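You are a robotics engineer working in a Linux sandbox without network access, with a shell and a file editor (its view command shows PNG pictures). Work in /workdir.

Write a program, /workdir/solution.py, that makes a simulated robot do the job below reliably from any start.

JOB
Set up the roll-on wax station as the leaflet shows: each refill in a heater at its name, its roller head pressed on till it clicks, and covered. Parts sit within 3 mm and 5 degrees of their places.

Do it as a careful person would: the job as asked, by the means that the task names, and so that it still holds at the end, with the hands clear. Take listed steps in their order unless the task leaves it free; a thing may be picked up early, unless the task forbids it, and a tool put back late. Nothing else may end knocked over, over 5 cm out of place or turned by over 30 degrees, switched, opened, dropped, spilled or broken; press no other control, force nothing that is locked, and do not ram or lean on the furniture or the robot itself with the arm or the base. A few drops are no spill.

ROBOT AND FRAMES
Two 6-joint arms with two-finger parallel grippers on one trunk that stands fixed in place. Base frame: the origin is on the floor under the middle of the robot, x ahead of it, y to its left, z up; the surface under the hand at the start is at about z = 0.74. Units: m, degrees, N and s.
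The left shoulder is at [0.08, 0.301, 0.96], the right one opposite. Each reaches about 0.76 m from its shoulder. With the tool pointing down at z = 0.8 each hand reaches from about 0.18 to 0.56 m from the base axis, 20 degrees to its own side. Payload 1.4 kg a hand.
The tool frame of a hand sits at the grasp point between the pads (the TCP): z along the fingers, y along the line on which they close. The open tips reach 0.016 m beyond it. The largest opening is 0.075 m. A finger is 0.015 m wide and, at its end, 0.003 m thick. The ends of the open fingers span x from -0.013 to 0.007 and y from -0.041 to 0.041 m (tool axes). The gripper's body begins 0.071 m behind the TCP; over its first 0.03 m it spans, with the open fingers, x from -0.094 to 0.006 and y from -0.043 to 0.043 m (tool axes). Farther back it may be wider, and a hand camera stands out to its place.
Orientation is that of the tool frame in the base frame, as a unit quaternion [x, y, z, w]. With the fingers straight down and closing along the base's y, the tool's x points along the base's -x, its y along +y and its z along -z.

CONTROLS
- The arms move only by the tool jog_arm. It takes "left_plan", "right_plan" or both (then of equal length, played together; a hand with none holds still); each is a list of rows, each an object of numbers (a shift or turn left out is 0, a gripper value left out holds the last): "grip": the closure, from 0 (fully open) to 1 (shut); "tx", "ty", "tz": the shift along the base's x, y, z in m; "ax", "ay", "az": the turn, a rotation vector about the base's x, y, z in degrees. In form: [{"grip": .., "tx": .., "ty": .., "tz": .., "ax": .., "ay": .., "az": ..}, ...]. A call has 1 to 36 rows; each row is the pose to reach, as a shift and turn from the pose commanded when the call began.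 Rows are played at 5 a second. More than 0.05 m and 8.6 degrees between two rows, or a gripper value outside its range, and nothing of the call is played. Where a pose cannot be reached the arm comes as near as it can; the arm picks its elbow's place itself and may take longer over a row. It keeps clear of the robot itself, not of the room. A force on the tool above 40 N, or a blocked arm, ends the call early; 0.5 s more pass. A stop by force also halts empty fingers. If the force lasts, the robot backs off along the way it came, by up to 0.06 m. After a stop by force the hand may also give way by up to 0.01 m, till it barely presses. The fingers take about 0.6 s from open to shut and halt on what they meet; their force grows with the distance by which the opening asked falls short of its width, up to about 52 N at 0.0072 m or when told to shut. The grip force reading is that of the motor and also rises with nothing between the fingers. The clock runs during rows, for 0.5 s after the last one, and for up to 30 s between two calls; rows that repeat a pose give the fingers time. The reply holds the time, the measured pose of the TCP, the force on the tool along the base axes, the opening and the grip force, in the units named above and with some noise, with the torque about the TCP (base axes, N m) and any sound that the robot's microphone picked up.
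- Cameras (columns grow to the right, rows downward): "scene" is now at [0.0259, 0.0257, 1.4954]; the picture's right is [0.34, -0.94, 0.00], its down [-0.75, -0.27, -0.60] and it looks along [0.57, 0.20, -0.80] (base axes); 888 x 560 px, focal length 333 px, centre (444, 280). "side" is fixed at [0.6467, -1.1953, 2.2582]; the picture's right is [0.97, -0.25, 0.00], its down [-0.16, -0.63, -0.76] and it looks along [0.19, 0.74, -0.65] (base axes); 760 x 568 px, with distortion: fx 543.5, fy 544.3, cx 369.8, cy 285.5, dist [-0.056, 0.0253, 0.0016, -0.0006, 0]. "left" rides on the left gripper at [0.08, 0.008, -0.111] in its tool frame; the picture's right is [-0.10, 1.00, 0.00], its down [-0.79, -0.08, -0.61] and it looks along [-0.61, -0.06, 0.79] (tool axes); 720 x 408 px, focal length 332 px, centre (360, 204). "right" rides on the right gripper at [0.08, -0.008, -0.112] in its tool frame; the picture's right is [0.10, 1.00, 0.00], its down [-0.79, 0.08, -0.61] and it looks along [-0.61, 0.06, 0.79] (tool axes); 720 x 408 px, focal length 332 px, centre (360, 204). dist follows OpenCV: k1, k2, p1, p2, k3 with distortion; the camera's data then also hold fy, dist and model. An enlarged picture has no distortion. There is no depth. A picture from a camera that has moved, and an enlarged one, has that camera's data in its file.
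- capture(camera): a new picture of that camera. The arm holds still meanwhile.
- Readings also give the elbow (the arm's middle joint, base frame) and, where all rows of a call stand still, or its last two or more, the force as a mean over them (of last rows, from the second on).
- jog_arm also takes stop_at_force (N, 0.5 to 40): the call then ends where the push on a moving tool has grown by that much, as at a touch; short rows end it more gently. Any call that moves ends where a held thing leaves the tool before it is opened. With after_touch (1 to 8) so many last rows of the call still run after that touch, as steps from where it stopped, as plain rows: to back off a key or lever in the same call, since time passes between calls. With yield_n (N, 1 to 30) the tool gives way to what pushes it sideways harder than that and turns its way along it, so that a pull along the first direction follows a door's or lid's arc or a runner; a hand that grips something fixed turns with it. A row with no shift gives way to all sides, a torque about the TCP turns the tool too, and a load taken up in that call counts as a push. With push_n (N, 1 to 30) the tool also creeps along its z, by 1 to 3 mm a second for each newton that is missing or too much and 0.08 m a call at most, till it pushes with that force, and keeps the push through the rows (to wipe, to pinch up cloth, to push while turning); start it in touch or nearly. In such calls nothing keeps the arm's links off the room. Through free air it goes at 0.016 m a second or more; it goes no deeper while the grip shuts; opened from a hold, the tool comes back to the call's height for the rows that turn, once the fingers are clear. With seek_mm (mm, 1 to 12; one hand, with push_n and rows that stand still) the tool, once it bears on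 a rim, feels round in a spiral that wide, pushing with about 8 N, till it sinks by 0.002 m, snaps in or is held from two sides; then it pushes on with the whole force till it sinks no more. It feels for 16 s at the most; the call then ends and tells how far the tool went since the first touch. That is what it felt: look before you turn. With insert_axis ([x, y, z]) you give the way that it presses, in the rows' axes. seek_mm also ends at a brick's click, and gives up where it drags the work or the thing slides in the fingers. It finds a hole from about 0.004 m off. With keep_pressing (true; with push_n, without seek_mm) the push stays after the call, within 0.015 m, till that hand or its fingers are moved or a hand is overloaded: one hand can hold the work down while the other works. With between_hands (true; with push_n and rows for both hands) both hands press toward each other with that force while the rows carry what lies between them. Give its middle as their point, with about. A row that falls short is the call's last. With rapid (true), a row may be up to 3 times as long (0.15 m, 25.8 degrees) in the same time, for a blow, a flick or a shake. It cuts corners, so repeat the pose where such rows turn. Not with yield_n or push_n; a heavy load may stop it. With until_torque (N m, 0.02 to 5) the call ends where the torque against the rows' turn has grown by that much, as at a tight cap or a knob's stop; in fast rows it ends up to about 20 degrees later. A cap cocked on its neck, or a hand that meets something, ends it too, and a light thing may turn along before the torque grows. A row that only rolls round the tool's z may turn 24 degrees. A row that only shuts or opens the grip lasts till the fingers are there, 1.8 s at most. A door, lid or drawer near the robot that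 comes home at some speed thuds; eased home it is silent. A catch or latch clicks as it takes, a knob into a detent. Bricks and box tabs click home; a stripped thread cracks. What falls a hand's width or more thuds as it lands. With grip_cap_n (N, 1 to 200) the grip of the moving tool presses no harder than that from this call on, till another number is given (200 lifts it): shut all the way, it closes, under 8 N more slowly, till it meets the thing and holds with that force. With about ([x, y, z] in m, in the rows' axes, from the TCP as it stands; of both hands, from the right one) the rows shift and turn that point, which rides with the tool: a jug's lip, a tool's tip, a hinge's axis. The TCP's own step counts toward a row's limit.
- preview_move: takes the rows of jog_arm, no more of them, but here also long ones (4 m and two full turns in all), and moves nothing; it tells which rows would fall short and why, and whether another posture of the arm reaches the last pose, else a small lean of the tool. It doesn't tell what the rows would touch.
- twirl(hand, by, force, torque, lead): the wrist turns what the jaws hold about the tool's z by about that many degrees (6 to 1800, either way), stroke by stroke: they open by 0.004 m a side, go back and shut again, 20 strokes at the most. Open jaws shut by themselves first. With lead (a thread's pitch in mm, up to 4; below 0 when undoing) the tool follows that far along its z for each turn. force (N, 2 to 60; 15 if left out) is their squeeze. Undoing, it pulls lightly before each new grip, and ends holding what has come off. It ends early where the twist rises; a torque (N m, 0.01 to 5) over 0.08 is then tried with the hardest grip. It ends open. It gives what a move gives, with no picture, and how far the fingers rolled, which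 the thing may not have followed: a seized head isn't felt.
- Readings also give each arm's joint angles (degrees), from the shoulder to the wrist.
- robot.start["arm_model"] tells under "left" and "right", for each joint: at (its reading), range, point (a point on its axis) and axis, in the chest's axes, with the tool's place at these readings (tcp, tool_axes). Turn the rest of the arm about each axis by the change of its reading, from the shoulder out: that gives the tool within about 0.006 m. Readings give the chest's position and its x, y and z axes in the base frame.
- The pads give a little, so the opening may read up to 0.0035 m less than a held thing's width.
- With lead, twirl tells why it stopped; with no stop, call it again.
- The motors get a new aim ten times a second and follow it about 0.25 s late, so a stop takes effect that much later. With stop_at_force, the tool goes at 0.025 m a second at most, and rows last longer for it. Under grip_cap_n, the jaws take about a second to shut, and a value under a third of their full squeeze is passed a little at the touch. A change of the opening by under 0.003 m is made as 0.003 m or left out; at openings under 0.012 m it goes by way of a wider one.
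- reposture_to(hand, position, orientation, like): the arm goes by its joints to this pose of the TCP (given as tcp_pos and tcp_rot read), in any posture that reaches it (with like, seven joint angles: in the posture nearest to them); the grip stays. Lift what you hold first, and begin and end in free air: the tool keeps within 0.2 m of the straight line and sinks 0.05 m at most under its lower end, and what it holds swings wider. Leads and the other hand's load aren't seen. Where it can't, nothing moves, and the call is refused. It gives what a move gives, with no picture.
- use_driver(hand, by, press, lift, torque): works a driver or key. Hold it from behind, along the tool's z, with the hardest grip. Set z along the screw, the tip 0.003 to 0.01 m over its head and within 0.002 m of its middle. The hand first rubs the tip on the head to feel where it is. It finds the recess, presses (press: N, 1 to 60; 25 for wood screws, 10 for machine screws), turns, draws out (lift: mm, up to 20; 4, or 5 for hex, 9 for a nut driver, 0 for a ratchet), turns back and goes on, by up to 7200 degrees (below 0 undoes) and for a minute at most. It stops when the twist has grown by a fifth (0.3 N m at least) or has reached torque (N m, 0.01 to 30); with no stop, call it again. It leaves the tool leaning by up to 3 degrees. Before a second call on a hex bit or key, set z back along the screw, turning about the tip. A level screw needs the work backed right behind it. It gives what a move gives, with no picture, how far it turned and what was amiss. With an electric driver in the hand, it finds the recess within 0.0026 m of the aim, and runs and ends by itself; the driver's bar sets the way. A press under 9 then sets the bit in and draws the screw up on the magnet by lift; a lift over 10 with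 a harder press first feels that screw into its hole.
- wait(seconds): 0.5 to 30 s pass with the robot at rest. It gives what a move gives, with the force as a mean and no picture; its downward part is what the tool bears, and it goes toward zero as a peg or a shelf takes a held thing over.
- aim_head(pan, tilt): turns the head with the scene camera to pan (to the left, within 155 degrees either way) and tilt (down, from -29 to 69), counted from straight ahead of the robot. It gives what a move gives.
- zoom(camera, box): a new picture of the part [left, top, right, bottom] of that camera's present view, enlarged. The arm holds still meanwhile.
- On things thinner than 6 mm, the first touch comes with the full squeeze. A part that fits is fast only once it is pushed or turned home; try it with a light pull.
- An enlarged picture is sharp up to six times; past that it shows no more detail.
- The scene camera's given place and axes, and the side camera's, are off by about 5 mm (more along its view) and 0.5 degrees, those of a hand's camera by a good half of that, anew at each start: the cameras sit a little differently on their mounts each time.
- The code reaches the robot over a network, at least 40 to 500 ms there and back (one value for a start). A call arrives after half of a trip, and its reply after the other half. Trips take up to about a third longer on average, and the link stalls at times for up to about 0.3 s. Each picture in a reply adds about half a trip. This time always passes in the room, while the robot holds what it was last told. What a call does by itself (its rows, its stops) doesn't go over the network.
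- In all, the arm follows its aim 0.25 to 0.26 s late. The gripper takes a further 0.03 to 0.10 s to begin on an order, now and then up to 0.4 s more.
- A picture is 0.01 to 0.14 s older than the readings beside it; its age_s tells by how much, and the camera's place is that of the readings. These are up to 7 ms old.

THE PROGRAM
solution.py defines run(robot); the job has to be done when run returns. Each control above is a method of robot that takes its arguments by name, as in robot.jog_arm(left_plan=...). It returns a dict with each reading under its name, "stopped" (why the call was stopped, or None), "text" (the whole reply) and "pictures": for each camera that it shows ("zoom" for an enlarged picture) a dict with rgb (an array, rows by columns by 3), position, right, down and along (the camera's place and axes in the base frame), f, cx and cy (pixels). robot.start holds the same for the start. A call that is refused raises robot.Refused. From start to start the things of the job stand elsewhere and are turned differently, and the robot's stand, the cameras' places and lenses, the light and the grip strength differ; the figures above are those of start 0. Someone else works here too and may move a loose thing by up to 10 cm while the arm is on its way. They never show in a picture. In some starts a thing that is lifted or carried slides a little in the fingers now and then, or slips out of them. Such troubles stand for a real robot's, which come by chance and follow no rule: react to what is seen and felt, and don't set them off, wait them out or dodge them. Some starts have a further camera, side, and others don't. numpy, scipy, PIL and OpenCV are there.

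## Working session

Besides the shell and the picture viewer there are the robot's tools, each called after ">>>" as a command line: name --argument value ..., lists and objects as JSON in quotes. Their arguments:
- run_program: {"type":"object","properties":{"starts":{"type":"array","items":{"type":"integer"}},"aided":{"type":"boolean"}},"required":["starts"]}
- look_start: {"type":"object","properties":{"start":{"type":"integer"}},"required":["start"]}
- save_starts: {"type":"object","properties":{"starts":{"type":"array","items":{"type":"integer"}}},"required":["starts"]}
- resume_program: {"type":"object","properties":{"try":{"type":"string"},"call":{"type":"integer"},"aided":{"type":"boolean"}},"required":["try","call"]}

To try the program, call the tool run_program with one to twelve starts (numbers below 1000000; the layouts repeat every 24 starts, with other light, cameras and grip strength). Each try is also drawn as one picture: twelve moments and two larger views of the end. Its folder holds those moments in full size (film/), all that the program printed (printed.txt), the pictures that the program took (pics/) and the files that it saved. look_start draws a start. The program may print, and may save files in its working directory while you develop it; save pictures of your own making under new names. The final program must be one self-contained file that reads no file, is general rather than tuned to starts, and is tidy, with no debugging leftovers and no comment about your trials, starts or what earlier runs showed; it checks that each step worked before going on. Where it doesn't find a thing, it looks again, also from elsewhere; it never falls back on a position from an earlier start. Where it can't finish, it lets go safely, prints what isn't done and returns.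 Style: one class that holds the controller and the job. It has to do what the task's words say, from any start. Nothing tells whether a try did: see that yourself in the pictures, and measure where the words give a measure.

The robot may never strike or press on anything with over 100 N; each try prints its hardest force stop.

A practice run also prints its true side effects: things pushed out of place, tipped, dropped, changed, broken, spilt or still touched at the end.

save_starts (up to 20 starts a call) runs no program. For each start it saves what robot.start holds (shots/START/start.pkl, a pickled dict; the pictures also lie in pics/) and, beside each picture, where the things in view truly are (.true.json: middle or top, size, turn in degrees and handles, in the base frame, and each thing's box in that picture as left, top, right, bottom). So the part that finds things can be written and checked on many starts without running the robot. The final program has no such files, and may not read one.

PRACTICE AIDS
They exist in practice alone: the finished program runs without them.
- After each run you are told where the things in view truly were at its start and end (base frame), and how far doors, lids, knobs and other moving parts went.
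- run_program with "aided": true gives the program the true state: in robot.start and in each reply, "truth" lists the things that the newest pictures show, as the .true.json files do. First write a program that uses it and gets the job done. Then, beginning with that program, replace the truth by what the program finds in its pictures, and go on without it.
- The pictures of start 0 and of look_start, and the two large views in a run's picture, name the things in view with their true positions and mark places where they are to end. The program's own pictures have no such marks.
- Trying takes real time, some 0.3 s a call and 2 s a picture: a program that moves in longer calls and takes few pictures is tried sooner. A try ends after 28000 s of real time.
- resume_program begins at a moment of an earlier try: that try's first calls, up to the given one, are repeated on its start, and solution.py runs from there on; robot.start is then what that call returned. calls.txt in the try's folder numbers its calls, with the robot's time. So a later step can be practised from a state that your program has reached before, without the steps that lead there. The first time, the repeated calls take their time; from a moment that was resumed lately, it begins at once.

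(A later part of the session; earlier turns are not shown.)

```bash
cd /workdir && ls -la src dev && wc -l src/*
```

```text
dev:
total 269076
drwxr-xr-x 3 agent agent      4096 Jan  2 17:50 .
drwxr-xr-x 8 agent agent      4096 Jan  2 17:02 ..
-rw-r--r-- 1 agent agent 274846789 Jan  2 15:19 L0.pkl
drwxr-xr-x 2 agent agent      4096 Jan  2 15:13 __pycache__
-rw-r--r-- 1 agent agent      3715 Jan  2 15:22 bundle.py
-rw-r--r-- 1 agent agent      3321 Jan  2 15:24 bundle2.py
-rw-r--r-- 1 agent agent      2948 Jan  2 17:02 collect_survey.py
-rw-r--r-- 1 agent agent      1489 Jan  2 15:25 dim.json
-rw-r--r-- 1 agent agent      1656 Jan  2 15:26 fkfit.py
-rw-r--r-- 1 agent agent       959 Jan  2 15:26 fkfit2.py
-rw-r--r-- 1 agent agent      1318 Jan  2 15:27 fkfit3.py
-rw-r--r-- 1 agent agent      1449 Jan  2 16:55 fkfit4.py
-rw-r--r-- 1 agent agent      1696 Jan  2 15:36 gripview.py
-rw-r--r-- 1 agent agent       992 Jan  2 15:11 kinfit.py
-rw-r--r-- 1 agent agent      4430 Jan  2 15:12 lib0.py
-rw-r--r-- 1 agent agent       690 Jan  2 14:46 ls.py
-rw-r--r-- 1 agent agent       305 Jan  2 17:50 mk.py
-rw-r--r-- 1 agent agent       523 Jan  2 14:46 mont.py
-rw-r--r-- 1 agent agent      2146 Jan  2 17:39 off0.py
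-rw-r--r-- 1 agent agent    486656 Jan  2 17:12 off1.pkl
-rw-r--r-- 1 agent agent      2685 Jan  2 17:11 off1.py
-rw-r--r-- 1 agent agent      2237 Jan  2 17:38 off2.py
-rw-r--r-- 1 agent agent      2070 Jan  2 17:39 off3.py
-rw-r--r-- 1 agent agent      1968 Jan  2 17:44 off4.py
-rw-r--r-- 1 agent agent       749 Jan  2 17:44 off5.py
-rw-r--r-- 1 agent agent      1846 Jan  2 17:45 off6.py
-rw-r--r-- 1 agent agent      1575 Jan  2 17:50 off7.py
-rw-r--r-- 1 agent agent      1594 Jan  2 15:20 show.py
-rw-r--r-- 1 agent agent      3848 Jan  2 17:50 tail.py
-rw-r--r-- 1 agent agent      7124 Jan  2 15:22 vis0.py
-rw-r--r-- 1 agent agent     68819 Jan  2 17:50 wax.py

src:
total 100
drwxr-xr-x 2 agent agent  4096 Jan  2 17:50 .
drwxr-xr-x 8 agent agent  4096 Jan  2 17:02 ..
-rw-r--r-- 1 agent agent  2865 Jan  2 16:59 a_geometry.py
-rw-r--r-- 1 agent agent  4608 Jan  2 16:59 b_arm.py
-rw-r--r-- 1 agent agent  8855 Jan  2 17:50 c_shapes.py
-rw-r--r-- 1 agent agent 11053 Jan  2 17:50 d_picture.py
-rw-r--r-- 1 agent agent  1166 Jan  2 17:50 e_0class.py
-rw-r--r-- 1 agent agent  3767 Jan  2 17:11 e_filter.py
-rw-r--r-- 1 agent agent 12557 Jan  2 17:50 e_seeing.py
-rw-r--r-- 1 agent agent  9333 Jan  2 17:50 f_motion.py
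-rw-r--r-- 1 agent agent  6442 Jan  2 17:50 g_plan.py
-rw-r--r-- 1 agent agent  3212 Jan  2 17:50 h_job.py
-rw-r--r-- 1 agent agent  4961 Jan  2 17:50 i_insert.py
   84 src/a_geometry.py
   90 src/b_arm.py
  162 src/c_shapes.py
  203 src/d_picture.py
   21 src/e_0class.py
   77 src/e_filter.py
  220 src/e_seeing.py
  170 src/f_motion.py
   98 src/g_plan.py
   66 src/h_job.py
   98 src/i_insert.py
 1289 total
```

```bash
cd /workdir && cat src/a_geometry.py src/b_arm.py src/c_shapes.py
```

```text
"""Sets up the roll-on wax station in the leaflet's order: sleeves, refills, roller heads, covers.

The hand cameras match edge models of the parts. A Kalman filter turns the matches into the places of
the parts and into corrections for the soft arms. Lengths are in metres, model drawings in millimetres.
"""
from functools import lru_cache
from types import SimpleNamespace as Record

import cv2
import numpy as np
from numpy import radians
from numpy.linalg import inv, norm
from scipy.spatial import ConvexHull
from scipy.spatial.transform import Rotation

MM = 0.001
TABLE = 0.74
UP = np.array([0.0, 0.0, 1.0])


# Rigid motions as 4 x 4 matrices; leading array dimensions broadcast.

def pose(rotation=np.eye(3), place=(0, 0, 0)):
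    rotation, place = np.asarray(rotation), np.asarray(place, float)
    out = np.zeros(np.broadcast_shapes(rotation.shape[:-2], place.shape[:-1]) + (4, 4))
    out[..., :3, :3], out[..., :3, 3], out[..., 3, 3] = rotation, place, 1
    return out


def shift(x, y, z):
    return pose(place=np.stack(np.broadcast_arrays(x, y, z), -1))


def turn(axis, angle):
    angle = np.asarray(angle, float)
    out = np.zeros(angle.shape + (4, 4))
    i, j = (axis + 1) % 3, (axis + 2) % 3
    out[..., 3, 3] = out[..., axis, axis] = 1
    out[..., i, i] = out[..., j, j] = np.cos(angle)
    out[..., j, i], out[..., i, j] = np.sin(angle), -np.sin(angle)
    return out


def twist(motion):
    """The pose of a shift and a rotation vector."""
    motion = np.asarray(motion, float)
    rotation = Rotation.from_rotvec(motion[..., 3:].reshape(-1, 3)).as_matrix()
    return pose(rotation.reshape(motion.shape[:-1] + (3, 3)), motion[..., :3])


def untwist(frame):
    vector = Rotation.from_matrix(frame[..., :3, :3].reshape(-1, 3, 3)).as_rotvec()
    return np.concatenate([frame[..., :3, 3], vector.reshape(frame.shape[:-2] + (3,))], -1)


def offset(frame, origin):
    """The shift and the turn, in base axes, that lead from origin to frame."""
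    rotation = frame[..., :3, :3] @ origin[..., :3, :3].swapaxes(-1, -2)
    return untwist(pose(rotation, frame[..., :3, 3] - origin[..., :3, 3]))


def between(start, end, share):
    motion = twist(np.asarray(share)[..., None] * offset(end, start))
    return pose(motion[..., :3, :3] @ start[:3, :3], start[:3, 3] + motion[..., :3, 3])


def adjoint(frame):
    rotation = frame[:3, :3]
    return np.block([[rotation, np.cross(frame[:3, 3], rotation.T).T], [np.zeros((3, 3)), rotation]])


def apply(frame, points):
    return points @ frame[..., :3, :3].swapaxes(-1, -2) + frame[..., None, :3, 3]


def unit(vectors):
    return vectors / (norm(vectors, axis=-1, keepdims=True) + 1e-12)


def spread(length, angle):
    """Covariance of a pose from its standard deviations in mm and degrees."""
    return np.diag(np.r_[np.ones(3) * length * MM, np.ones(3) * radians(angle)] ** 2)


# The arm, in the frame of its shoulder. With all six joints at zero the tool points down.

AXES = (2, 1, 1, 1, 0, 2)
LINKS = shift(*np.transpose([(0, 0, 0), (0.02, 0, 0), (0, 0, 0.264), (0.245, 0, 0.06), (0, 0, -0.074), (0, 0, 0)]))
DOWN = turn(1, np.pi)
TOOL = shift(-0.044, 0, -0.1663) @ DOWN
LOWEST, HIGHEST = radians([(-140, -88, -88, -178, -88, -118), (140, 118, 85, -2, 88, 118)])
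MASSES = ((1, (0, 0, 0.13), 0.9), (2, (0.12, 0, 0.04), 1.0), (3, (0, 0, -0.04), 0.45), (4, (0, 0, -0.01), 0.4),
          (5, (0, 0, -0.08), 0.75))
FRICTION = radians([0.33, 1.0, 0.5, 0.5, 0.4, 0.4])
STIFFNESS = np.array([80.0, 80.0, 80.0, 10.0, 10.0, 10.0])
OPENING = 0.075

# Where the arm truly is differs from its readings by joint offsets, sag under its weight, backlash,
# a remainder that changes with every move, and the seat of the shoulder: means and deviations.
ARM_ERROR = np.r_[np.zeros(6), radians([0, 0.03, 0, 0.5, 0.5, 0]), radians([-0.17, 0, 0, -0.03, -0.03, -0.08]),
                  np.zeros(12)]
ARM_DOUBT = np.r_[radians([0.8, 0.8, 0.8, 2.8, 2.2, 2.2]), radians([0, 0.025, 0.08, 0.35, 0.35, 0]),
                  radians([0.06, 0.05, 0.04, 0.06, 0.06, 0.05]), radians([0.05, 0.05, 0.07, 0.1, 0.1, 0.1]),
                  0.012, 0.005, 0.005, radians([0.3, 0.8, 0.3])]
REMAINDER = slice(18, 24)


def frames(joints):
    """The frames of the six links and of the tool."""
    out = [np.eye(4)]
    for j, axis in enumerate(AXES):
        out.append(out[-1] @ LINKS[j] @ turn(axis, joints[..., j]))
    return out[1:] + [out[-1] @ TOOL]


def forward(joints):
    return frames(joints)[-1]


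def inverse(tool):
    """The joint angles for a tool pose, and their distance from the limits (negative: out of reach)."""
    wrist = tool @ inv(TOOL)
    x, y, z = np.moveaxis(wrist[..., :3, 3], -1, 0)
    swing = np.arctan2(y, x)
    local = turn(2, -swing) @ wrist
    pitch = np.arctan2(local[..., 0, 2], local[..., 2, 2])
    side = -np.arcsin(np.clip(local[..., 1, 2], -1, 1))
    roll = np.arctan2(local[..., 1, 0], local[..., 1, 1])
    out, up = np.hypot(x, y) - 0.02 + 0.074 * np.sin(pitch), z + 0.074 * np.cos(pitch)
    upper, fore = 0.264, np.hypot(0.245, 0.06)
    bend = np.arccos(np.clip((out ** 2 + up ** 2 - upper ** 2 - fore ** 2) / (2 * upper * fore), -1, 1))
    shoulder = np.arctan2(out, up) - np.arctan2(fore * np.sin(bend), upper + fore * np.cos(bend))
    elbow = bend - np.arctan2(0.245, 0.06)
    joints = np.stack([swing, shoulder, elbow, pitch - shoulder - elbow, side, roll], -1)
    return joints, np.minimum(np.minimum(joints - LOWEST, HIGHEST - joints).min(-1), bend / 2 - 0.1)


def torques(links, point, force):
    """What a force at a point asks of each joint."""
    return np.stack([(link[..., :3, axis] * np.cross(point - link[..., :3, 3], force)).sum(-1)
                     for link, axis in zip(links, AXES)], -1)


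def deviation(joints, lag, error):
    """How far the links stand from where the motors read them."""
    links = frames(joints)
    weight = sum(torques(links, links[j][..., :3, :] @ np.r_[place, 1], -9.8 * mass * UP) * (np.arange(6) <= j)
                 for j, place, mass in MASSES)
    backlash = np.clip(lag / FRICTION, -1, 1)
    return error[..., :6] + error[..., 6:12] * weight + error[..., 12:18] * backlash + error[..., REMAINDER]


@lru_cache(64)
def hand_balls(opening):
    """Balls (x, y, z, radius) in the tool frame that cover the fingers, the gripper and the camera."""
    profile = ((16, -1, 3, 2), (8, -8, 4, 2), (0, -15, 5, 3), (-10, -25, 8, 3), (-21, -36, 11, 4), (-33, -48, 17, 4),
               (-44, -63, 22, 4), (-53, -92, 26, 5))
    balls = [(x, side * (opening / 2 + y), z, 0) for z, edge, thickness, count in profile
             for x in np.linspace(edge, 7, count) for y in (0, thickness) for side in (1, -1)]
    balls += [(x, y, -74, 15) for x in (-81, -56, -31, -5) for y in (-32, 0, 32)]
    balls += [(-78, 0, -92, 20)] + [(-44, 0, z, 31) for z in (-105, -135, -165)]
    balls += [(x, 0, -112, 11) for x in (-5, 15, 35, 55)] + [(85, 0, -121, 22)]
    return np.array(balls) * MM


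def arm_balls(links):
    """Centres and radii of balls that cover the upper arm, the forearm and the wrist."""
    spec = ([(1, (0, 0, z), 0.042) for z in (0.06, 0.13, 0.2, 0.264)]
            + [(2, (x, 0, 0.06), 0.036) for x in (0.05, 0.1, 0.15, 0.2, 0.245)]
            + [(3, (x, 0, -0.074), 0.034) for x in (0.035, 0.07)] + [(3, (0.03, 0, -0.03), 0.034)])
    centres = np.stack([links[j][..., :3, :] @ np.r_[place, 1] for j, place, _ in spec], -2)
    return centres, np.array([radius for _, _, radius in spec])


# The things, drawn as convex solids and flat marks. Each stands on the middle of its foot.

def ring(length, width, radius, z, x=0, y=0, facets=3):
    """A rounded rectangle at the height z."""
    angle = (np.arange(4)[:, None] + np.linspace(0, 1, facets + 1 if radius else 1)) * np.pi / 2
    signs = np.array([[[1], [-1], [-1], [1]], [[1], [1], [-1], [-1]]])
    return np.stack([x + signs[0] * (length / 2 - radius) + radius * np.cos(angle),
                     y + signs[1] * (width / 2 - radius) + radius * np.sin(angle), z + 0 * angle], -1).reshape(-1, 3)


def disc(radius, z, x=0, y=0, facets=16):
    angle = np.arange(facets) * 2 * np.pi / facets
    return np.stack([x + radius * np.cos(angle), y + radius * np.sin(angle), z + 0 * angle], -1)


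def facing(outline):
    return unit(np.cross(outline - outline.mean(0), np.roll(outline, -1, 0) - outline).sum(0))


def solid_edges(rings):
    """Start, end and the two faces' normals of each edge of the solid that the rings span."""
    here = np.array(rings, float)
    ahead = np.roll(here, -1, 1)
    walls = unit(np.cross(ahead[1:] - here[:-1], here[1:] - ahead[:-1]))
    foot, top = (np.broadcast_to(normal, here[:1].shape) for normal in (-facing(here[0]), facing(here[-1])))
    faces = np.concatenate([foot, walls, top])
    return np.concatenate([np.stack([here, ahead, faces[:-1], faces[1:]], 2).reshape(-1, 4, 3),
                           np.stack([here[:-1], here[1:], walls, np.roll(walls, 1, 1)], 2).reshape(-1, 4, 3)])


def mark_edges(outline):
    normal = np.broadcast_to(facing(outline), outline.shape)
    return np.stack([outline, np.roll(outline, -1, 0), normal, normal], 1)


def hull(corners):
    return np.unique(ConvexHull(corners).equations.round(6), axis=0)


def box(low, high):
    low, high = np.array(low, float), np.array(high, float)
    return pose(place=(low + high) / 2), (high - low) / 2


def model(solids, marks=(), step=2.0, rests=((0, 0),), symmetric=True, boxes=None):
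    """Edge points, hulls and bounds of a thing; rests are the (axis, angle) of the ways it can lie."""
    edges = np.concatenate([solid_edges(solid) for solid in solids] + [mark_edges(mark) for mark in marks])
    run = edges[:, 1] - edges[:, 0]
    counts = np.maximum(np.round(norm(run, axis=1) / step), norm(run, axis=1) > 0.5).astype(int)
    edge = np.repeat(np.arange(len(edges)), counts)
    along = np.concatenate([(np.arange(count) + 0.5) / count for count in counts if count])
    normals = edges[edge, 2:]
    bend = (normals[:, 0] * normals[:, 1]).sum(1)
    pieces = [np.reshape(solid, (-1, 3)) * MM for solid in solids]
    corners = np.vstack(pieces)
    frame, half = box(corners.min(0), corners.max(0))
    grid = np.reshape(np.meshgrid(*[np.linspace(-size, size, int(size / 0.012) + 2) for size in half]), (3, -1)).T
    lying = [turn(2, radians(yaw)) @ turn(axis, radians(angle)) for axis, angle in rests
             for yaw in np.arange(0, 180 if symmetric and angle % 180 == 0 else 360, 7.5)]
    return Record(points=(edges[edge, 0] + along[:, None] * run[edge]) * MM, tangents=unit(run)[edge], normals=normals,
                  sharp=(bend < 0.6) | (edge >= len(edges) - sum(map(len, marks))), step=step * MM,
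                  hulls=[hull(piece) for piece in pieces], corners=corners, middle=frame[:3, 3], half=half,
                  boxes=boxes or [(frame, half)], skin=frame[:3, 3] + grid, lying=np.array(lying))


def on_both_faces(outline):
    """Stands an outline that was drawn flat on the two wide faces, at its z from the middle."""
    return [outline[:, [0, 2, 1]] * [-side, side, 1] for side in (1, -1)]


def head_model(top, roller):
    return model([[ring(48.6, 24.6, 2.3, z) for z in (0, 8.2)], [ring(49.2, 25.1, 2.3, z) for z in (8.2, 11.4)],
                  [ring(length, 16.3, 0, z) for length, z in ((40.6, 11.4), (40.6, 16.9), (top, 23.6))],
                  [disc(5.5, x, 0, 24.4)[:, [2, 0, 1]] for x in (-roller / 2, roller / 2)]],
                 [ring(37, 16, 0, 0)[::-1]], 1.2, ((0, 0), (0, 108), (0, 126), (0, 143), (1, 90)))


@lru_cache(64)
def finger_model(opening):
    """The two fingers in the tool's frame, and the hulls behind which they and their rails hide things."""
    half = opening / MM / 2
    shape = model([[ring(5.9 - edge, thickness, 0, z, (5.9 + edge) / 2, side * (half + thickness / 2))
                    for z, edge, thickness in ((-11.6, -26.4, 7.5), (14.3, -3.5, 2.8))] for side in (1, -1)], step=1.0)
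    real = shape.points[:, 2] > -11.5 * MM
    shape.points, shape.tangents, shape.normals = shape.points[real], shape.tangents[real], shape.normals[real]
    shape.sharp = np.zeros(real.sum(), bool)
    outline = ((15, -4, 3.5), (-50, -92, 28), (-70, -92, 28))
    shape.hulls = []
    shape.screens = [hull(np.array([(x, side * (half + y), z) for z, edge, thickness in outline for x in (edge, 7)
                                    for y in (0, thickness)]) * MM) for side in (1, -1)]
    shape.screens.append(hull(np.vstack([ring(102, 150, 0, z, -42) for z in (-59, -100)]) * MM))
    return shape


BAYS = (-85, 0, 85)
ANY_SIDE = ((0, 0), (0, 90), (1, 90), (0, 180))
SHEET = shift(0, 0, 0.002) @ turn(0, radians(63))
SHAPES = {
    "dock": model([[ring(260, 96, 12, z, facets=6) for z in (0, 38)]],
                  [ring(60.5, 36.5, 0, 38, x, 6) for x in BAYS] + [disc(5.5, 38, x - 25, -30, 8) for x in BAYS],
                  3.0, symmetric=False),
    "board": model([[ring(270, 230, 0, z) for z in (0, 8)]], step=5.0),
    "leaflet": model([[apply(SHEET, ring(420, 297, 0, z, 0, 148.5)) for z in (-2, 0)]], step=6.0, symmetric=False,
                     boxes=[(SHEET @ shift(0, 0.1485, -0.06), np.array([0.21, 0.1485, 0.06]))]),
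    "sleeve": model([[ring(59, 35, 5.8, z, facets=4) for z in (0, 100)]],
                    [ring(50.2, 26.2, 0, 100)] + on_both_faces(ring(13.4, 44, 2.3, 17.5, 0, 59.6, 2))
                    + on_both_faces(ring(44, 5.7, 0, 17.5, 0, 90)), rests=ANY_SIDE),
    "refill": model([[ring(49 - 2 * cut, 25 - 2 * cut, 2.5 - cut / 2, z)
                      for cut, z in ((0, 0), (0, 109.4), (0.7, 111.1), (2.4, 111.8))],
                     [ring(36, 15, 1.3, z) for z in (111.8, 118.6)]], rests=ANY_SIDE[:3]),
    "wide head": head_model(39.7, 36),
    "medium head": head_model(28, 24),
    "narrow head": head_model(16.6, 12),
    "cover": model([[ring(49, 25, 2.6, z) for z in (0, 23.7)]], step=1.5),
}

# Name: shape, how many there are, and the colour as redness and yellowness (None: white).
KINDS = {
    "dock": ("dock", 1, None),
    "leaflet": ("leaflet", 1, None),
    "board": ("board", 2, (-0.065, -0.07)),
    "honey refill": ("refill", 1, (0.25, 0.6)),
    "rose refill": ("refill", 1, (0.34, 0.0)),
    "aloe refill": ("refill", 1, (-0.3, 0.08)),
    "sleeve": ("sleeve", 3, None),
    "medium head": ("medium head", 1, (0.3, -0.33)),
    "narrow head": ("narrow head", 1, (-0.72, -0.32)),
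    "cover": ("cover", 3, (0.08, -0.03)),
    "wide head": ("wide head", 1, None),
}
FITTINGS = ("dock", "leaflet", "board")

# How each part is handled (mm): the heights where the pads may go, the squeeze (N), the seat's height on the
# thing below, how far it slides in, how far above the seat it may be let go, the opening that it has to find,
# and whether it goes into that opening (1) or is the opening (-1).
HANDLING = {
    "sleeve": Record(zones=(84, 50, 16), squeeze=25, seat=12, depth=26, drop=2, mouth=(60.5, 36.5), sense=1),
    "refill": Record(zones=(102, 60), squeeze=25, seat=4, depth=96, drop=10, mouth=(50.2, 26.2), sense=1),
    "head": Record(zones=(7,), squeeze=30, seat=111.8, depth=7, drop=0, mouth=(37, 16), sense=-1),
    "cover": Record(zones=(10,), squeeze=10, seat=11.4, depth=12, drop=1, mouth=(41.5, 17.3), sense=-1),
}
STACKS = (("sleeve", "honey refill", "wide head", "cover"), ("sleeve", "rose refill", "medium head", "cover"),
          ("sleeve", "aloe refill", "narrow head", "cover"))
ROOM = [box((0.2, -1, 0), (1.2, 1, TABLE)), box((-0.3, -0.6, 0.6), (0.16, 0.6, 0.86)),
        box((0.25, -1, 1.38), (1.2, 1, 1.5))]
UNSEEN = [box((0.24, -0.7, TABLE), (0.8, 0.7, 0.88)), box((0.66, -0.7, TABLE), (1.2, 0.7, 1.02))]


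def handling(kind):
    return HANDLING[kind.split()[-1]]


@lru_cache(16)
def grasps(kind):
    """Tool poses in the part's frame, their widths, and for each the grasp that is its twin by a half turn."""
    zones, tilts = np.array(handling(kind).zones) * MM, radians(np.arange(-180, 180, 5))
    quarter, zone, tilt = np.reshape(np.meshgrid(np.arange(4), zones, tilts, indexing="ij"), (3, -1))
    tools = shift(0, 0, zone) @ turn(2, quarter * np.pi / 2) @ turn(1, -tilt) @ DOWN @ shift(-MM, 0, -0.009)
    widths = 2 * SHAPES[KINDS[kind][0]].half[1 - quarter.astype(int) % 2]
    return Record(tools=tools, widths=widths, twins=np.roll(np.arange(len(tools)), len(tools) // 2))
```

```bash
cd /workdir && cat src/d_picture.py src/e_0class.py src/e_filter.py
```

```text
# Matching the models to pictures. A view is a thing's pose in the camera's frame.

def camera_pose(data):
    left, _, right = np.linalg.svd(np.transpose([data["right"], data["down"], data["along"]]))
    return pose(left @ right, data["position"])


def make_picture(rgb, focal, centre):
    """A picture with its brightness, redness and yellowness on a logarithmic scale."""
    mix = np.array([[0.3, 1.0, 0.4], [0.5, -1.0, 0.4], [0.2, 0.0, -0.8]], "f4")
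    tone = cv2.GaussianBlur(np.log(rgb.astype("f4") + 25) @ mix, (0, 0), 0.7)
    return Record(rgb=rgb, tone=tone, focal=focal, centre=np.array(centre), size=np.array(rgb.shape[1::-1]))


def project(picture, points):
    return picture.focal * points[..., :2] / np.maximum(points[..., 2:], 0.01) + picture.centre


def within(picture, pixels, border=4):
    return ((pixels > border) & (pixels < picture.size - border)).all(-1)


def hidden(planes, eye, points, slack):
    """Which lines of sight pass through the convex hull."""
    near, far = planes[:, :3] @ eye + planes[:, 3] + slack, points @ planes[:, :3].T + planes[:, 3] + slack
    crossing = near / (near - far + 1e-12)
    enters, leaves = np.where(near > 0, crossing, 0).max(1), np.where(far > 0, crossing, 1).min(1)
    return ~((near > 0) & (far > 0)).any(1) & (enters < leaves)


def own_edges(shape, view):
    """The edge points that would show with nothing else in the way."""
    eye = -view[:3, 3] @ view[:3, :3]
    turned = (unit(eye - shape.points)[:, None] * shape.normals).sum(2)
    index = np.flatnonzero((turned.prod(1) < 0) | (shape.sharp & (turned.min(1) > 0.1)))
    if len(shape.hulls) > 1:
        for planes in shape.hulls:
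            index = index[~hidden(planes, eye, shape.points[index], 0.2 * MM)]
    return index


def unblocked(points, blockers):
    """Which points, given in the camera's frame, lie behind none of the (hulls, view) blockers."""
    free = np.ones(len(points), bool)
    for hulls, view in blockers:
        back = inv(view)
        for planes in hulls:
            free &= ~hidden(planes, back[:3, 3], apply(back, points), -0.8 * MM)
    return free


def trace(picture, shape, view, index):
    """Edge points in the camera's frame, their pixels and the directions across the edges."""
    points, tangents = apply(view, shape.points[index]), shape.tangents[index] @ view[:3, :3].T
    along = unit(tangents[:, :2] - points[:, :2] / points[:, 2:] * tangents[:, 2:])
    return points, project(picture, points), along[:, ::-1] * [1, -1]


def profiles(picture, pixels, across, reach):
    """Places and strengths of the picture's edges on short lines across the model's edges."""
    steps = np.arange(-reach - 2, reach + 3)
    tone = 0
    for aside in (-1.5, 0, 1.5):
        line = ((pixels + aside * across[:, ::-1] * [1, -1])[:, None] + steps[:, None] * across[:, None]).astype("f4")
        tone = tone + cv2.remap(picture.tone, line, None, cv2.INTER_LINEAR, borderMode=cv2.BORDER_REPLICATE) / 3
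    slope = norm(tone[:, 2:] - tone[:, :-2], axis=2)
    before, here, after = slope[:, :-2], slope[:, 1:-1], slope[:, 2:]
    peak = (here > before) & (here >= after) & (here > 0.02)
    places = steps[2:-2] + peak * 0.5 * (before - after) / np.minimum(before - 2 * here + after, -1e-9)
    return places, peak * here ** 2 / (here ** 2 + 0.06 ** 2) * (0.5 + 0.5 * here / (here + 0.25))


def match(picture, shape, view, leeway, expected, doubt, blockers):
    """Fits a shape to the edges, from within leeway of view, with a prior (expected, doubt) on its pose."""
    prior, draws = inv(doubt), np.random.default_rng(0).normal(0, 1.3, (6, 1500))
    grain = max(1, 0.3 * MM * picture.focal / apply(view, shape.middle[None])[0, 2])
    for stage, width in enumerate(grain * np.array([2.5, 2.5, 1.5, 1.0, 0.9])):
        if stage < 3:
            every = own_edges(shape, view)
            points = apply(view, shape.points[every])
            index = every[within(picture, project(picture, points)) & unblocked(points, blockers)]
            if len(index) < 20:
                return None
        points, pixels, across = trace(picture, shape, view, index)
        pull = np.c_[across, -(across * points[:, :2]).sum(1) / points[:, 2]] * picture.focal / points[:, 2:]
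        pull = pull @ view[:3, :3]
        slopes = np.c_[pull, np.cross(shape.points[index], pull)]
        if stage == 0:
            trials = np.linalg.cholesky(leeway) @ draws
            moves = slopes @ trials
            if moves.std() > 1.5:
                reach = int(min(3 * moves.std() + 3, 40 * grain))
                merit = cv2.GaussianBlur(profiles(picture, pixels, across, reach)[1], (0, 1), 1 + moves.std() / 8)
                found = np.take_along_axis(merit, np.clip(np.rint(moves).astype(int) + reach, 0, 2 * reach), 1)
                view = view @ twist(trials[:, np.argmax(found.mean(0) * (1 - 0.004 * (draws ** 2).sum(0)))])
            continue
        places, strengths = profiles(picture, pixels, across, int(2.5 * width) + 2)
        worth = min(1, shape.step * picture.focal / points[:, 2].mean() / 5) / width ** 2
        astray, step = untwist(inv(expected) @ view), np.zeros(6)
        for _ in range(3):
            votes = strengths * np.exp(-0.5 * ((places - (slopes @ step)[:, None]) / width) ** 2)
            support = votes.sum(1) / (votes.sum(1) + 0.15)
            weighted = slopes.T * support * worth
            information = weighted @ slopes + prior
            step = np.linalg.solve(information, weighted @ ((votes * places).sum(1) / (votes.sum(1) + 1e-9))
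                                   - prior @ astray)
        view = view @ twist(step)
    astray = untwist(inv(expected) @ view)
    return Record(view=view, doubt=inv(information), support=support.mean() / 0.85, shown=len(index) / len(every),
                  merit=(support - 0.45).sum(), surprise=np.sqrt(astray @ prior @ astray), pixels=pixels, each=support)


def silhouette(picture, shape, view):
    """The mask of the pixels that a thing covers."""
    mask = np.zeros(picture.size[::-1], "u1")
    corners = apply(view, shape.corners)
    if corners[:, 2].min() > 0.01:
        outline = cv2.convexHull(np.rint(np.clip(project(picture, corners), -5000, 5000) * 8).astype("i4"))
        cv2.fillConvexPoly(mask, outline, 1, shift=3)
    return mask


def colour_map(picture, colour):
    """How well each pixel fits a colour. White things are grey and brighter than what lies around them."""
    tone = cv2.GaussianBlur(picture.tone, (0, 0), 1) - picture.neutral
    light, hue = tone[..., 0], tone[..., 1:]
    if colour is None:
        span = int(picture.focal * 0.2)
        around = cv2.morphologyEx(light, cv2.MORPH_OPEN, np.ones((span, span), "u1"))
        return np.clip(np.maximum(light - 0.1, light - around - 0.12) / 0.15, 0, 1) * (norm(hue, axis=2) < 0.055)
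    colour = np.array(colour, "f4")
    nearest = np.clip(hue @ colour / (colour @ colour), 0.8, 1.2)[..., None] * colour
    return np.exp(-0.5 * (norm(hue - nearest, axis=2) / (0.012 + 0.16 * norm(colour))) ** 2) * (light > -1.2)


def edge_maps(tone):
    """For eight directions, how clearly an edge runs across each near every pixel."""
    along_x, along_y = cv2.Sobel(tone, -1, 1, 0) / 4, cv2.Sobel(tone, -1, 0, 1) / 4
    xx, yy, xy = (cv2.GaussianBlur(product.sum(2), (0, 0), 0.6)
                  for product in (along_x ** 2, along_y ** 2, along_x * along_y))
    maps = [np.maximum((xx - yy) * np.cos(angle) + 2 * xy * np.sin(angle), 0) / (xx + yy + 0.12 ** 2)
            for angle in np.arange(8) * np.pi / 4]
    return np.array([cv2.GaussianBlur(layer.astype("f4") ** 2, (0, 0), 0.9) for layer in maps])


def sweep(picture, camera, shape, colour, seed, count):
    """The best places for a shape that lies somewhere under the seed pixel, over all the ways it can lie."""
    ray = unit(np.r_[seed - picture.centre, picture.focal])
    axes = Rotation.align_vectors([ray], [UP])[0].as_matrix()
    eye, heights = camera @ pose(axes), -apply(shape.lying, shape.corners - shape.middle)[..., 2].min(1)
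    if eye[2, 2] > -0.2:
        return []
    depths = (TABLE + 0.004 + heights - eye[2, 3]) / eye[2, 2]
    focal, reach, half = 27 * depths.min() / norm(shape.half), 18, 64
    close = Record(focal=focal, centre=np.full(2, half - 0.5), size=np.full(2, 2 * half))
    lenses = [np.c_[np.eye(3, 2) * f, np.r_[c, 1]] for f, c in ((picture.focal, picture.centre),
                                                                (3 * focal, np.full(2, 3 * half - 0.5)))]
    layers = cv2.warpPerspective(np.dstack([picture.tone, colour]), lenses[1] @ axes.T @ inv(lenses[0]),
                                 (6 * half, 6 * half), borderMode=cv2.BORDER_REPLICATE)
    layers = cv2.resize(layers, (2 * half, 2 * half), interpolation=cv2.INTER_AREA)
    maps = np.concatenate([edge_maps(layers[..., :3]), layers[None, ..., 3]])
    windows = np.lib.stride_tricks.sliding_window_view(maps, (2 * reach + 1,) * 2, (1, 2))
    found = []
    for lying, depth in zip(shape.lying, depths):
        view = shift(0, 0, depth) @ pose(eye[:3, :3].T) @ lying @ pose(place=-shape.middle)
        index = own_edges(shape, view)
        _, pixels, across = trace(close, shape, view, index[::len(index) // 70 + 1])
        layer = np.rint(np.arctan2(across[:, 1], across[:, 0]) * 8 / np.pi).astype(int) % 8
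        rim = project(close, apply(view, shape.skin))
        inner = np.vstack([pixels[::2], rim[::len(rim) // 20 + 1]])
        (u, v), (inner_u, inner_v) = (np.clip(np.rint(spots).astype(int) - reach, 0, 2 * (half - reach) - 1).T
                                      for spots in (pixels, half + 0.72 * (inner - half)))
        score = windows[layer, v, u].mean(0) * (0.1 + windows[8, inner_v, inner_u].mean(0))
        down, right = np.unravel_index(score.argmax(), score.shape)
        sight = eye[:3, :3] @ [right - reach, down - reach, focal]
        middle = eye[:3, 3] + sight * depth * eye[2, 2] / sight[2]
        found.append((score.max(), pose(place=middle) @ lying @ pose(place=-shape.middle)))
    best = []
    for score, place in sorted(found, key=lambda entry: -entry[0]):
        if all(norm(apply(place, shape.skin) - apply(other, shape.skin), axis=1).max() > 0.35 * norm(shape.half[:2])
               for other in best):
            best.append(place)
            if len(best) == count:
                break
    return best


def distance(centres, radii, boxes):
    """For each row of balls, the least gap to any of the boxes."""
    gap = np.ones(len(centres))
    low, high = centres.min((0, 1)), centres.max((0, 1))
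    for frame, half in boxes:
        if norm(frame[:3, 3] - np.clip(frame[:3, 3], low, high)) < norm(half) + 0.1:
            beyond = abs((centres - frame[:3, 3]) @ frame[:3, :3]) - half
            outside = np.sqrt((np.maximum(beyond, 0) ** 2).sum(-1))
            gap = np.minimum(gap, (outside + np.minimum(beyond.max(-1), 0) - radii).min(-1))
    return gap


class Setback(Exception):
    """A step went otherwise than planned, and has to be looked at anew."""


class WaxStation:
    """Controller and job."""

    def __init__(self, robot):
        self.robot = robot
        self.covariance = np.zeros((0, 0))
        self.things, self.spare, self.surveyed = [], [], False
        self.arms = [self.new_arm("left", 1), self.new_arm("right", -1)]

    def new_arm(self, name, side):
        start, base = self.robot.start, shift(0.06, 0.3 * side, 0.96)
        tool, data = self.read_tool(name, start), start["pictures"][name]
        joints = inverse(inv(base) @ tool)[0]
        rest = shift(0.2, 0.14 * side, 0.05) @ turn(2, radians(25 * side)) @ turn(1, radians(-15)) @ DOWN
        arm = Record(key=object(), name=name, side=side, base=base, joints=joints, command=joints.copy(),
                     rest=inverse(rest)[0], error=ARM_ERROR.copy(), slots=self.new_slots(np.diag(ARM_DOUBT ** 2)),
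                     opening=start[f"{name}_gripper_width"], load=None, mount=inv(tool) @ camera_pose(data), greys=[],
                     lens=make_picture(data["rgb"], data["f"], (data["cx"] - 0.5, data["cy"] - 0.5)))
        arm.camera = self.new_node(arm, arm.mount, spread(np.array([2, 2, 3]), 0.25))
        return arm

    # What is where

    def new_node(self, parent, local, doubt, **fields):
        """A frame that hangs on an arm, on another node or (None) on the table, with its place in the filter."""
        return Record(key=object(), parent=parent, local=local, slots=self.new_slots(doubt), **fields)

    def new_slots(self, doubt):
        first = len(self.covariance)
        self.covariance = np.pad(self.covariance, (0, len(doubt)))
        self.covariance[first:, first:] = doubt
        return np.arange(first, first + len(doubt))

    def other(self, arm):
        return self.arms[arm is self.arms[0]]

    @staticmethod
    def true_tool(arm, joints, lag=0, error=None):
        error = arm.error if error is None else error
        return arm.base @ twist(error[..., -6:]) @ forward(joints + deviation(joints, lag, error))

    def where(self, node):
        if node is None:
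            return np.eye(4)
        if node in self.arms:
            return self.true_tool(node, node.joints, node.command - node.joints)
        return self.where(node.parent) @ node.local

    def sensitivity(self, node):
        """How the node's pose, in its own axes, changes with the filter's state."""
        slopes = np.zeros((6, len(self.covariance)))
        if node in self.arms:
            nudged = self.true_tool(node, node.joints, node.command - node.joints,
                                    node.error + 1e-5 * np.eye(len(node.error)))
            slopes[:, node.slots] = untwist(inv(self.where(node)) @ nudged).T / 1e-5
        elif node is not None:
            slopes = adjoint(inv(node.local)) @ self.sensitivity(node.parent)
            slopes[:, node.slots] += np.eye(6)
        return slopes

    def relative(self, node, reference):
        """The node's pose seen from the reference, and its sensitivity."""
        view = inv(self.where(reference)) @ self.where(node)
        return view, self.sensitivity(node) - adjoint(inv(view)) @ self.sensitivity(reference)

    def absorb(self, node, reference, view, doubt, noise):
        """Takes in that the node, give or take the noise, has this pose and doubt seen from the reference."""
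        expected, slopes = self.relative(node, reference)
        shared = self.covariance @ slopes.T
        weight = inv(slopes @ shared + noise)
        wanted = view @ twist(-noise @ weight @ untwist(inv(expected) @ view))
        gain = shared @ inv(slopes @ shared + 1e-14 * np.eye(6))
        for _ in range(2):
            change = gain @ untwist(inv(self.where(node)) @ self.where(reference) @ wanted)
            for arm in self.arms:
                arm.error += change[arm.slots]
            for each in self.things + [arm.camera for arm in self.arms]:
                each.local = each.local @ twist(change[each.slots])
        self.covariance -= shared @ (weight - weight @ doubt @ weight) @ shared.T
        self.covariance = (self.covariance + self.covariance.T) / 2

    def assume(self, node, reference, view, noise):
        """Takes in a measured or known pose of the node."""
        expected, slopes = self.relative(node, reference)
        prior = slopes @ self.covariance @ slopes.T + 1e-14 * np.eye(6)
        doubt = inv(inv(prior) + inv(noise))
        self.absorb(node, reference, expected @ twist(doubt @ inv(noise) @ untwist(inv(expected) @ view)), doubt,
                    1e-14 * np.eye(6))

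    def put(self, thing, parent, local, doubt):
        """Forgets what was known of the thing's place, and gives it a new one."""
        thing.parent, thing.local = parent, local
        self.covariance[thing.slots] = self.covariance[:, thing.slots] = 0
        self.loosen(thing, doubt)

    def loosen(self, thing, doubt):
        self.covariance[np.ix_(thing.slots, thing.slots)] += doubt
```

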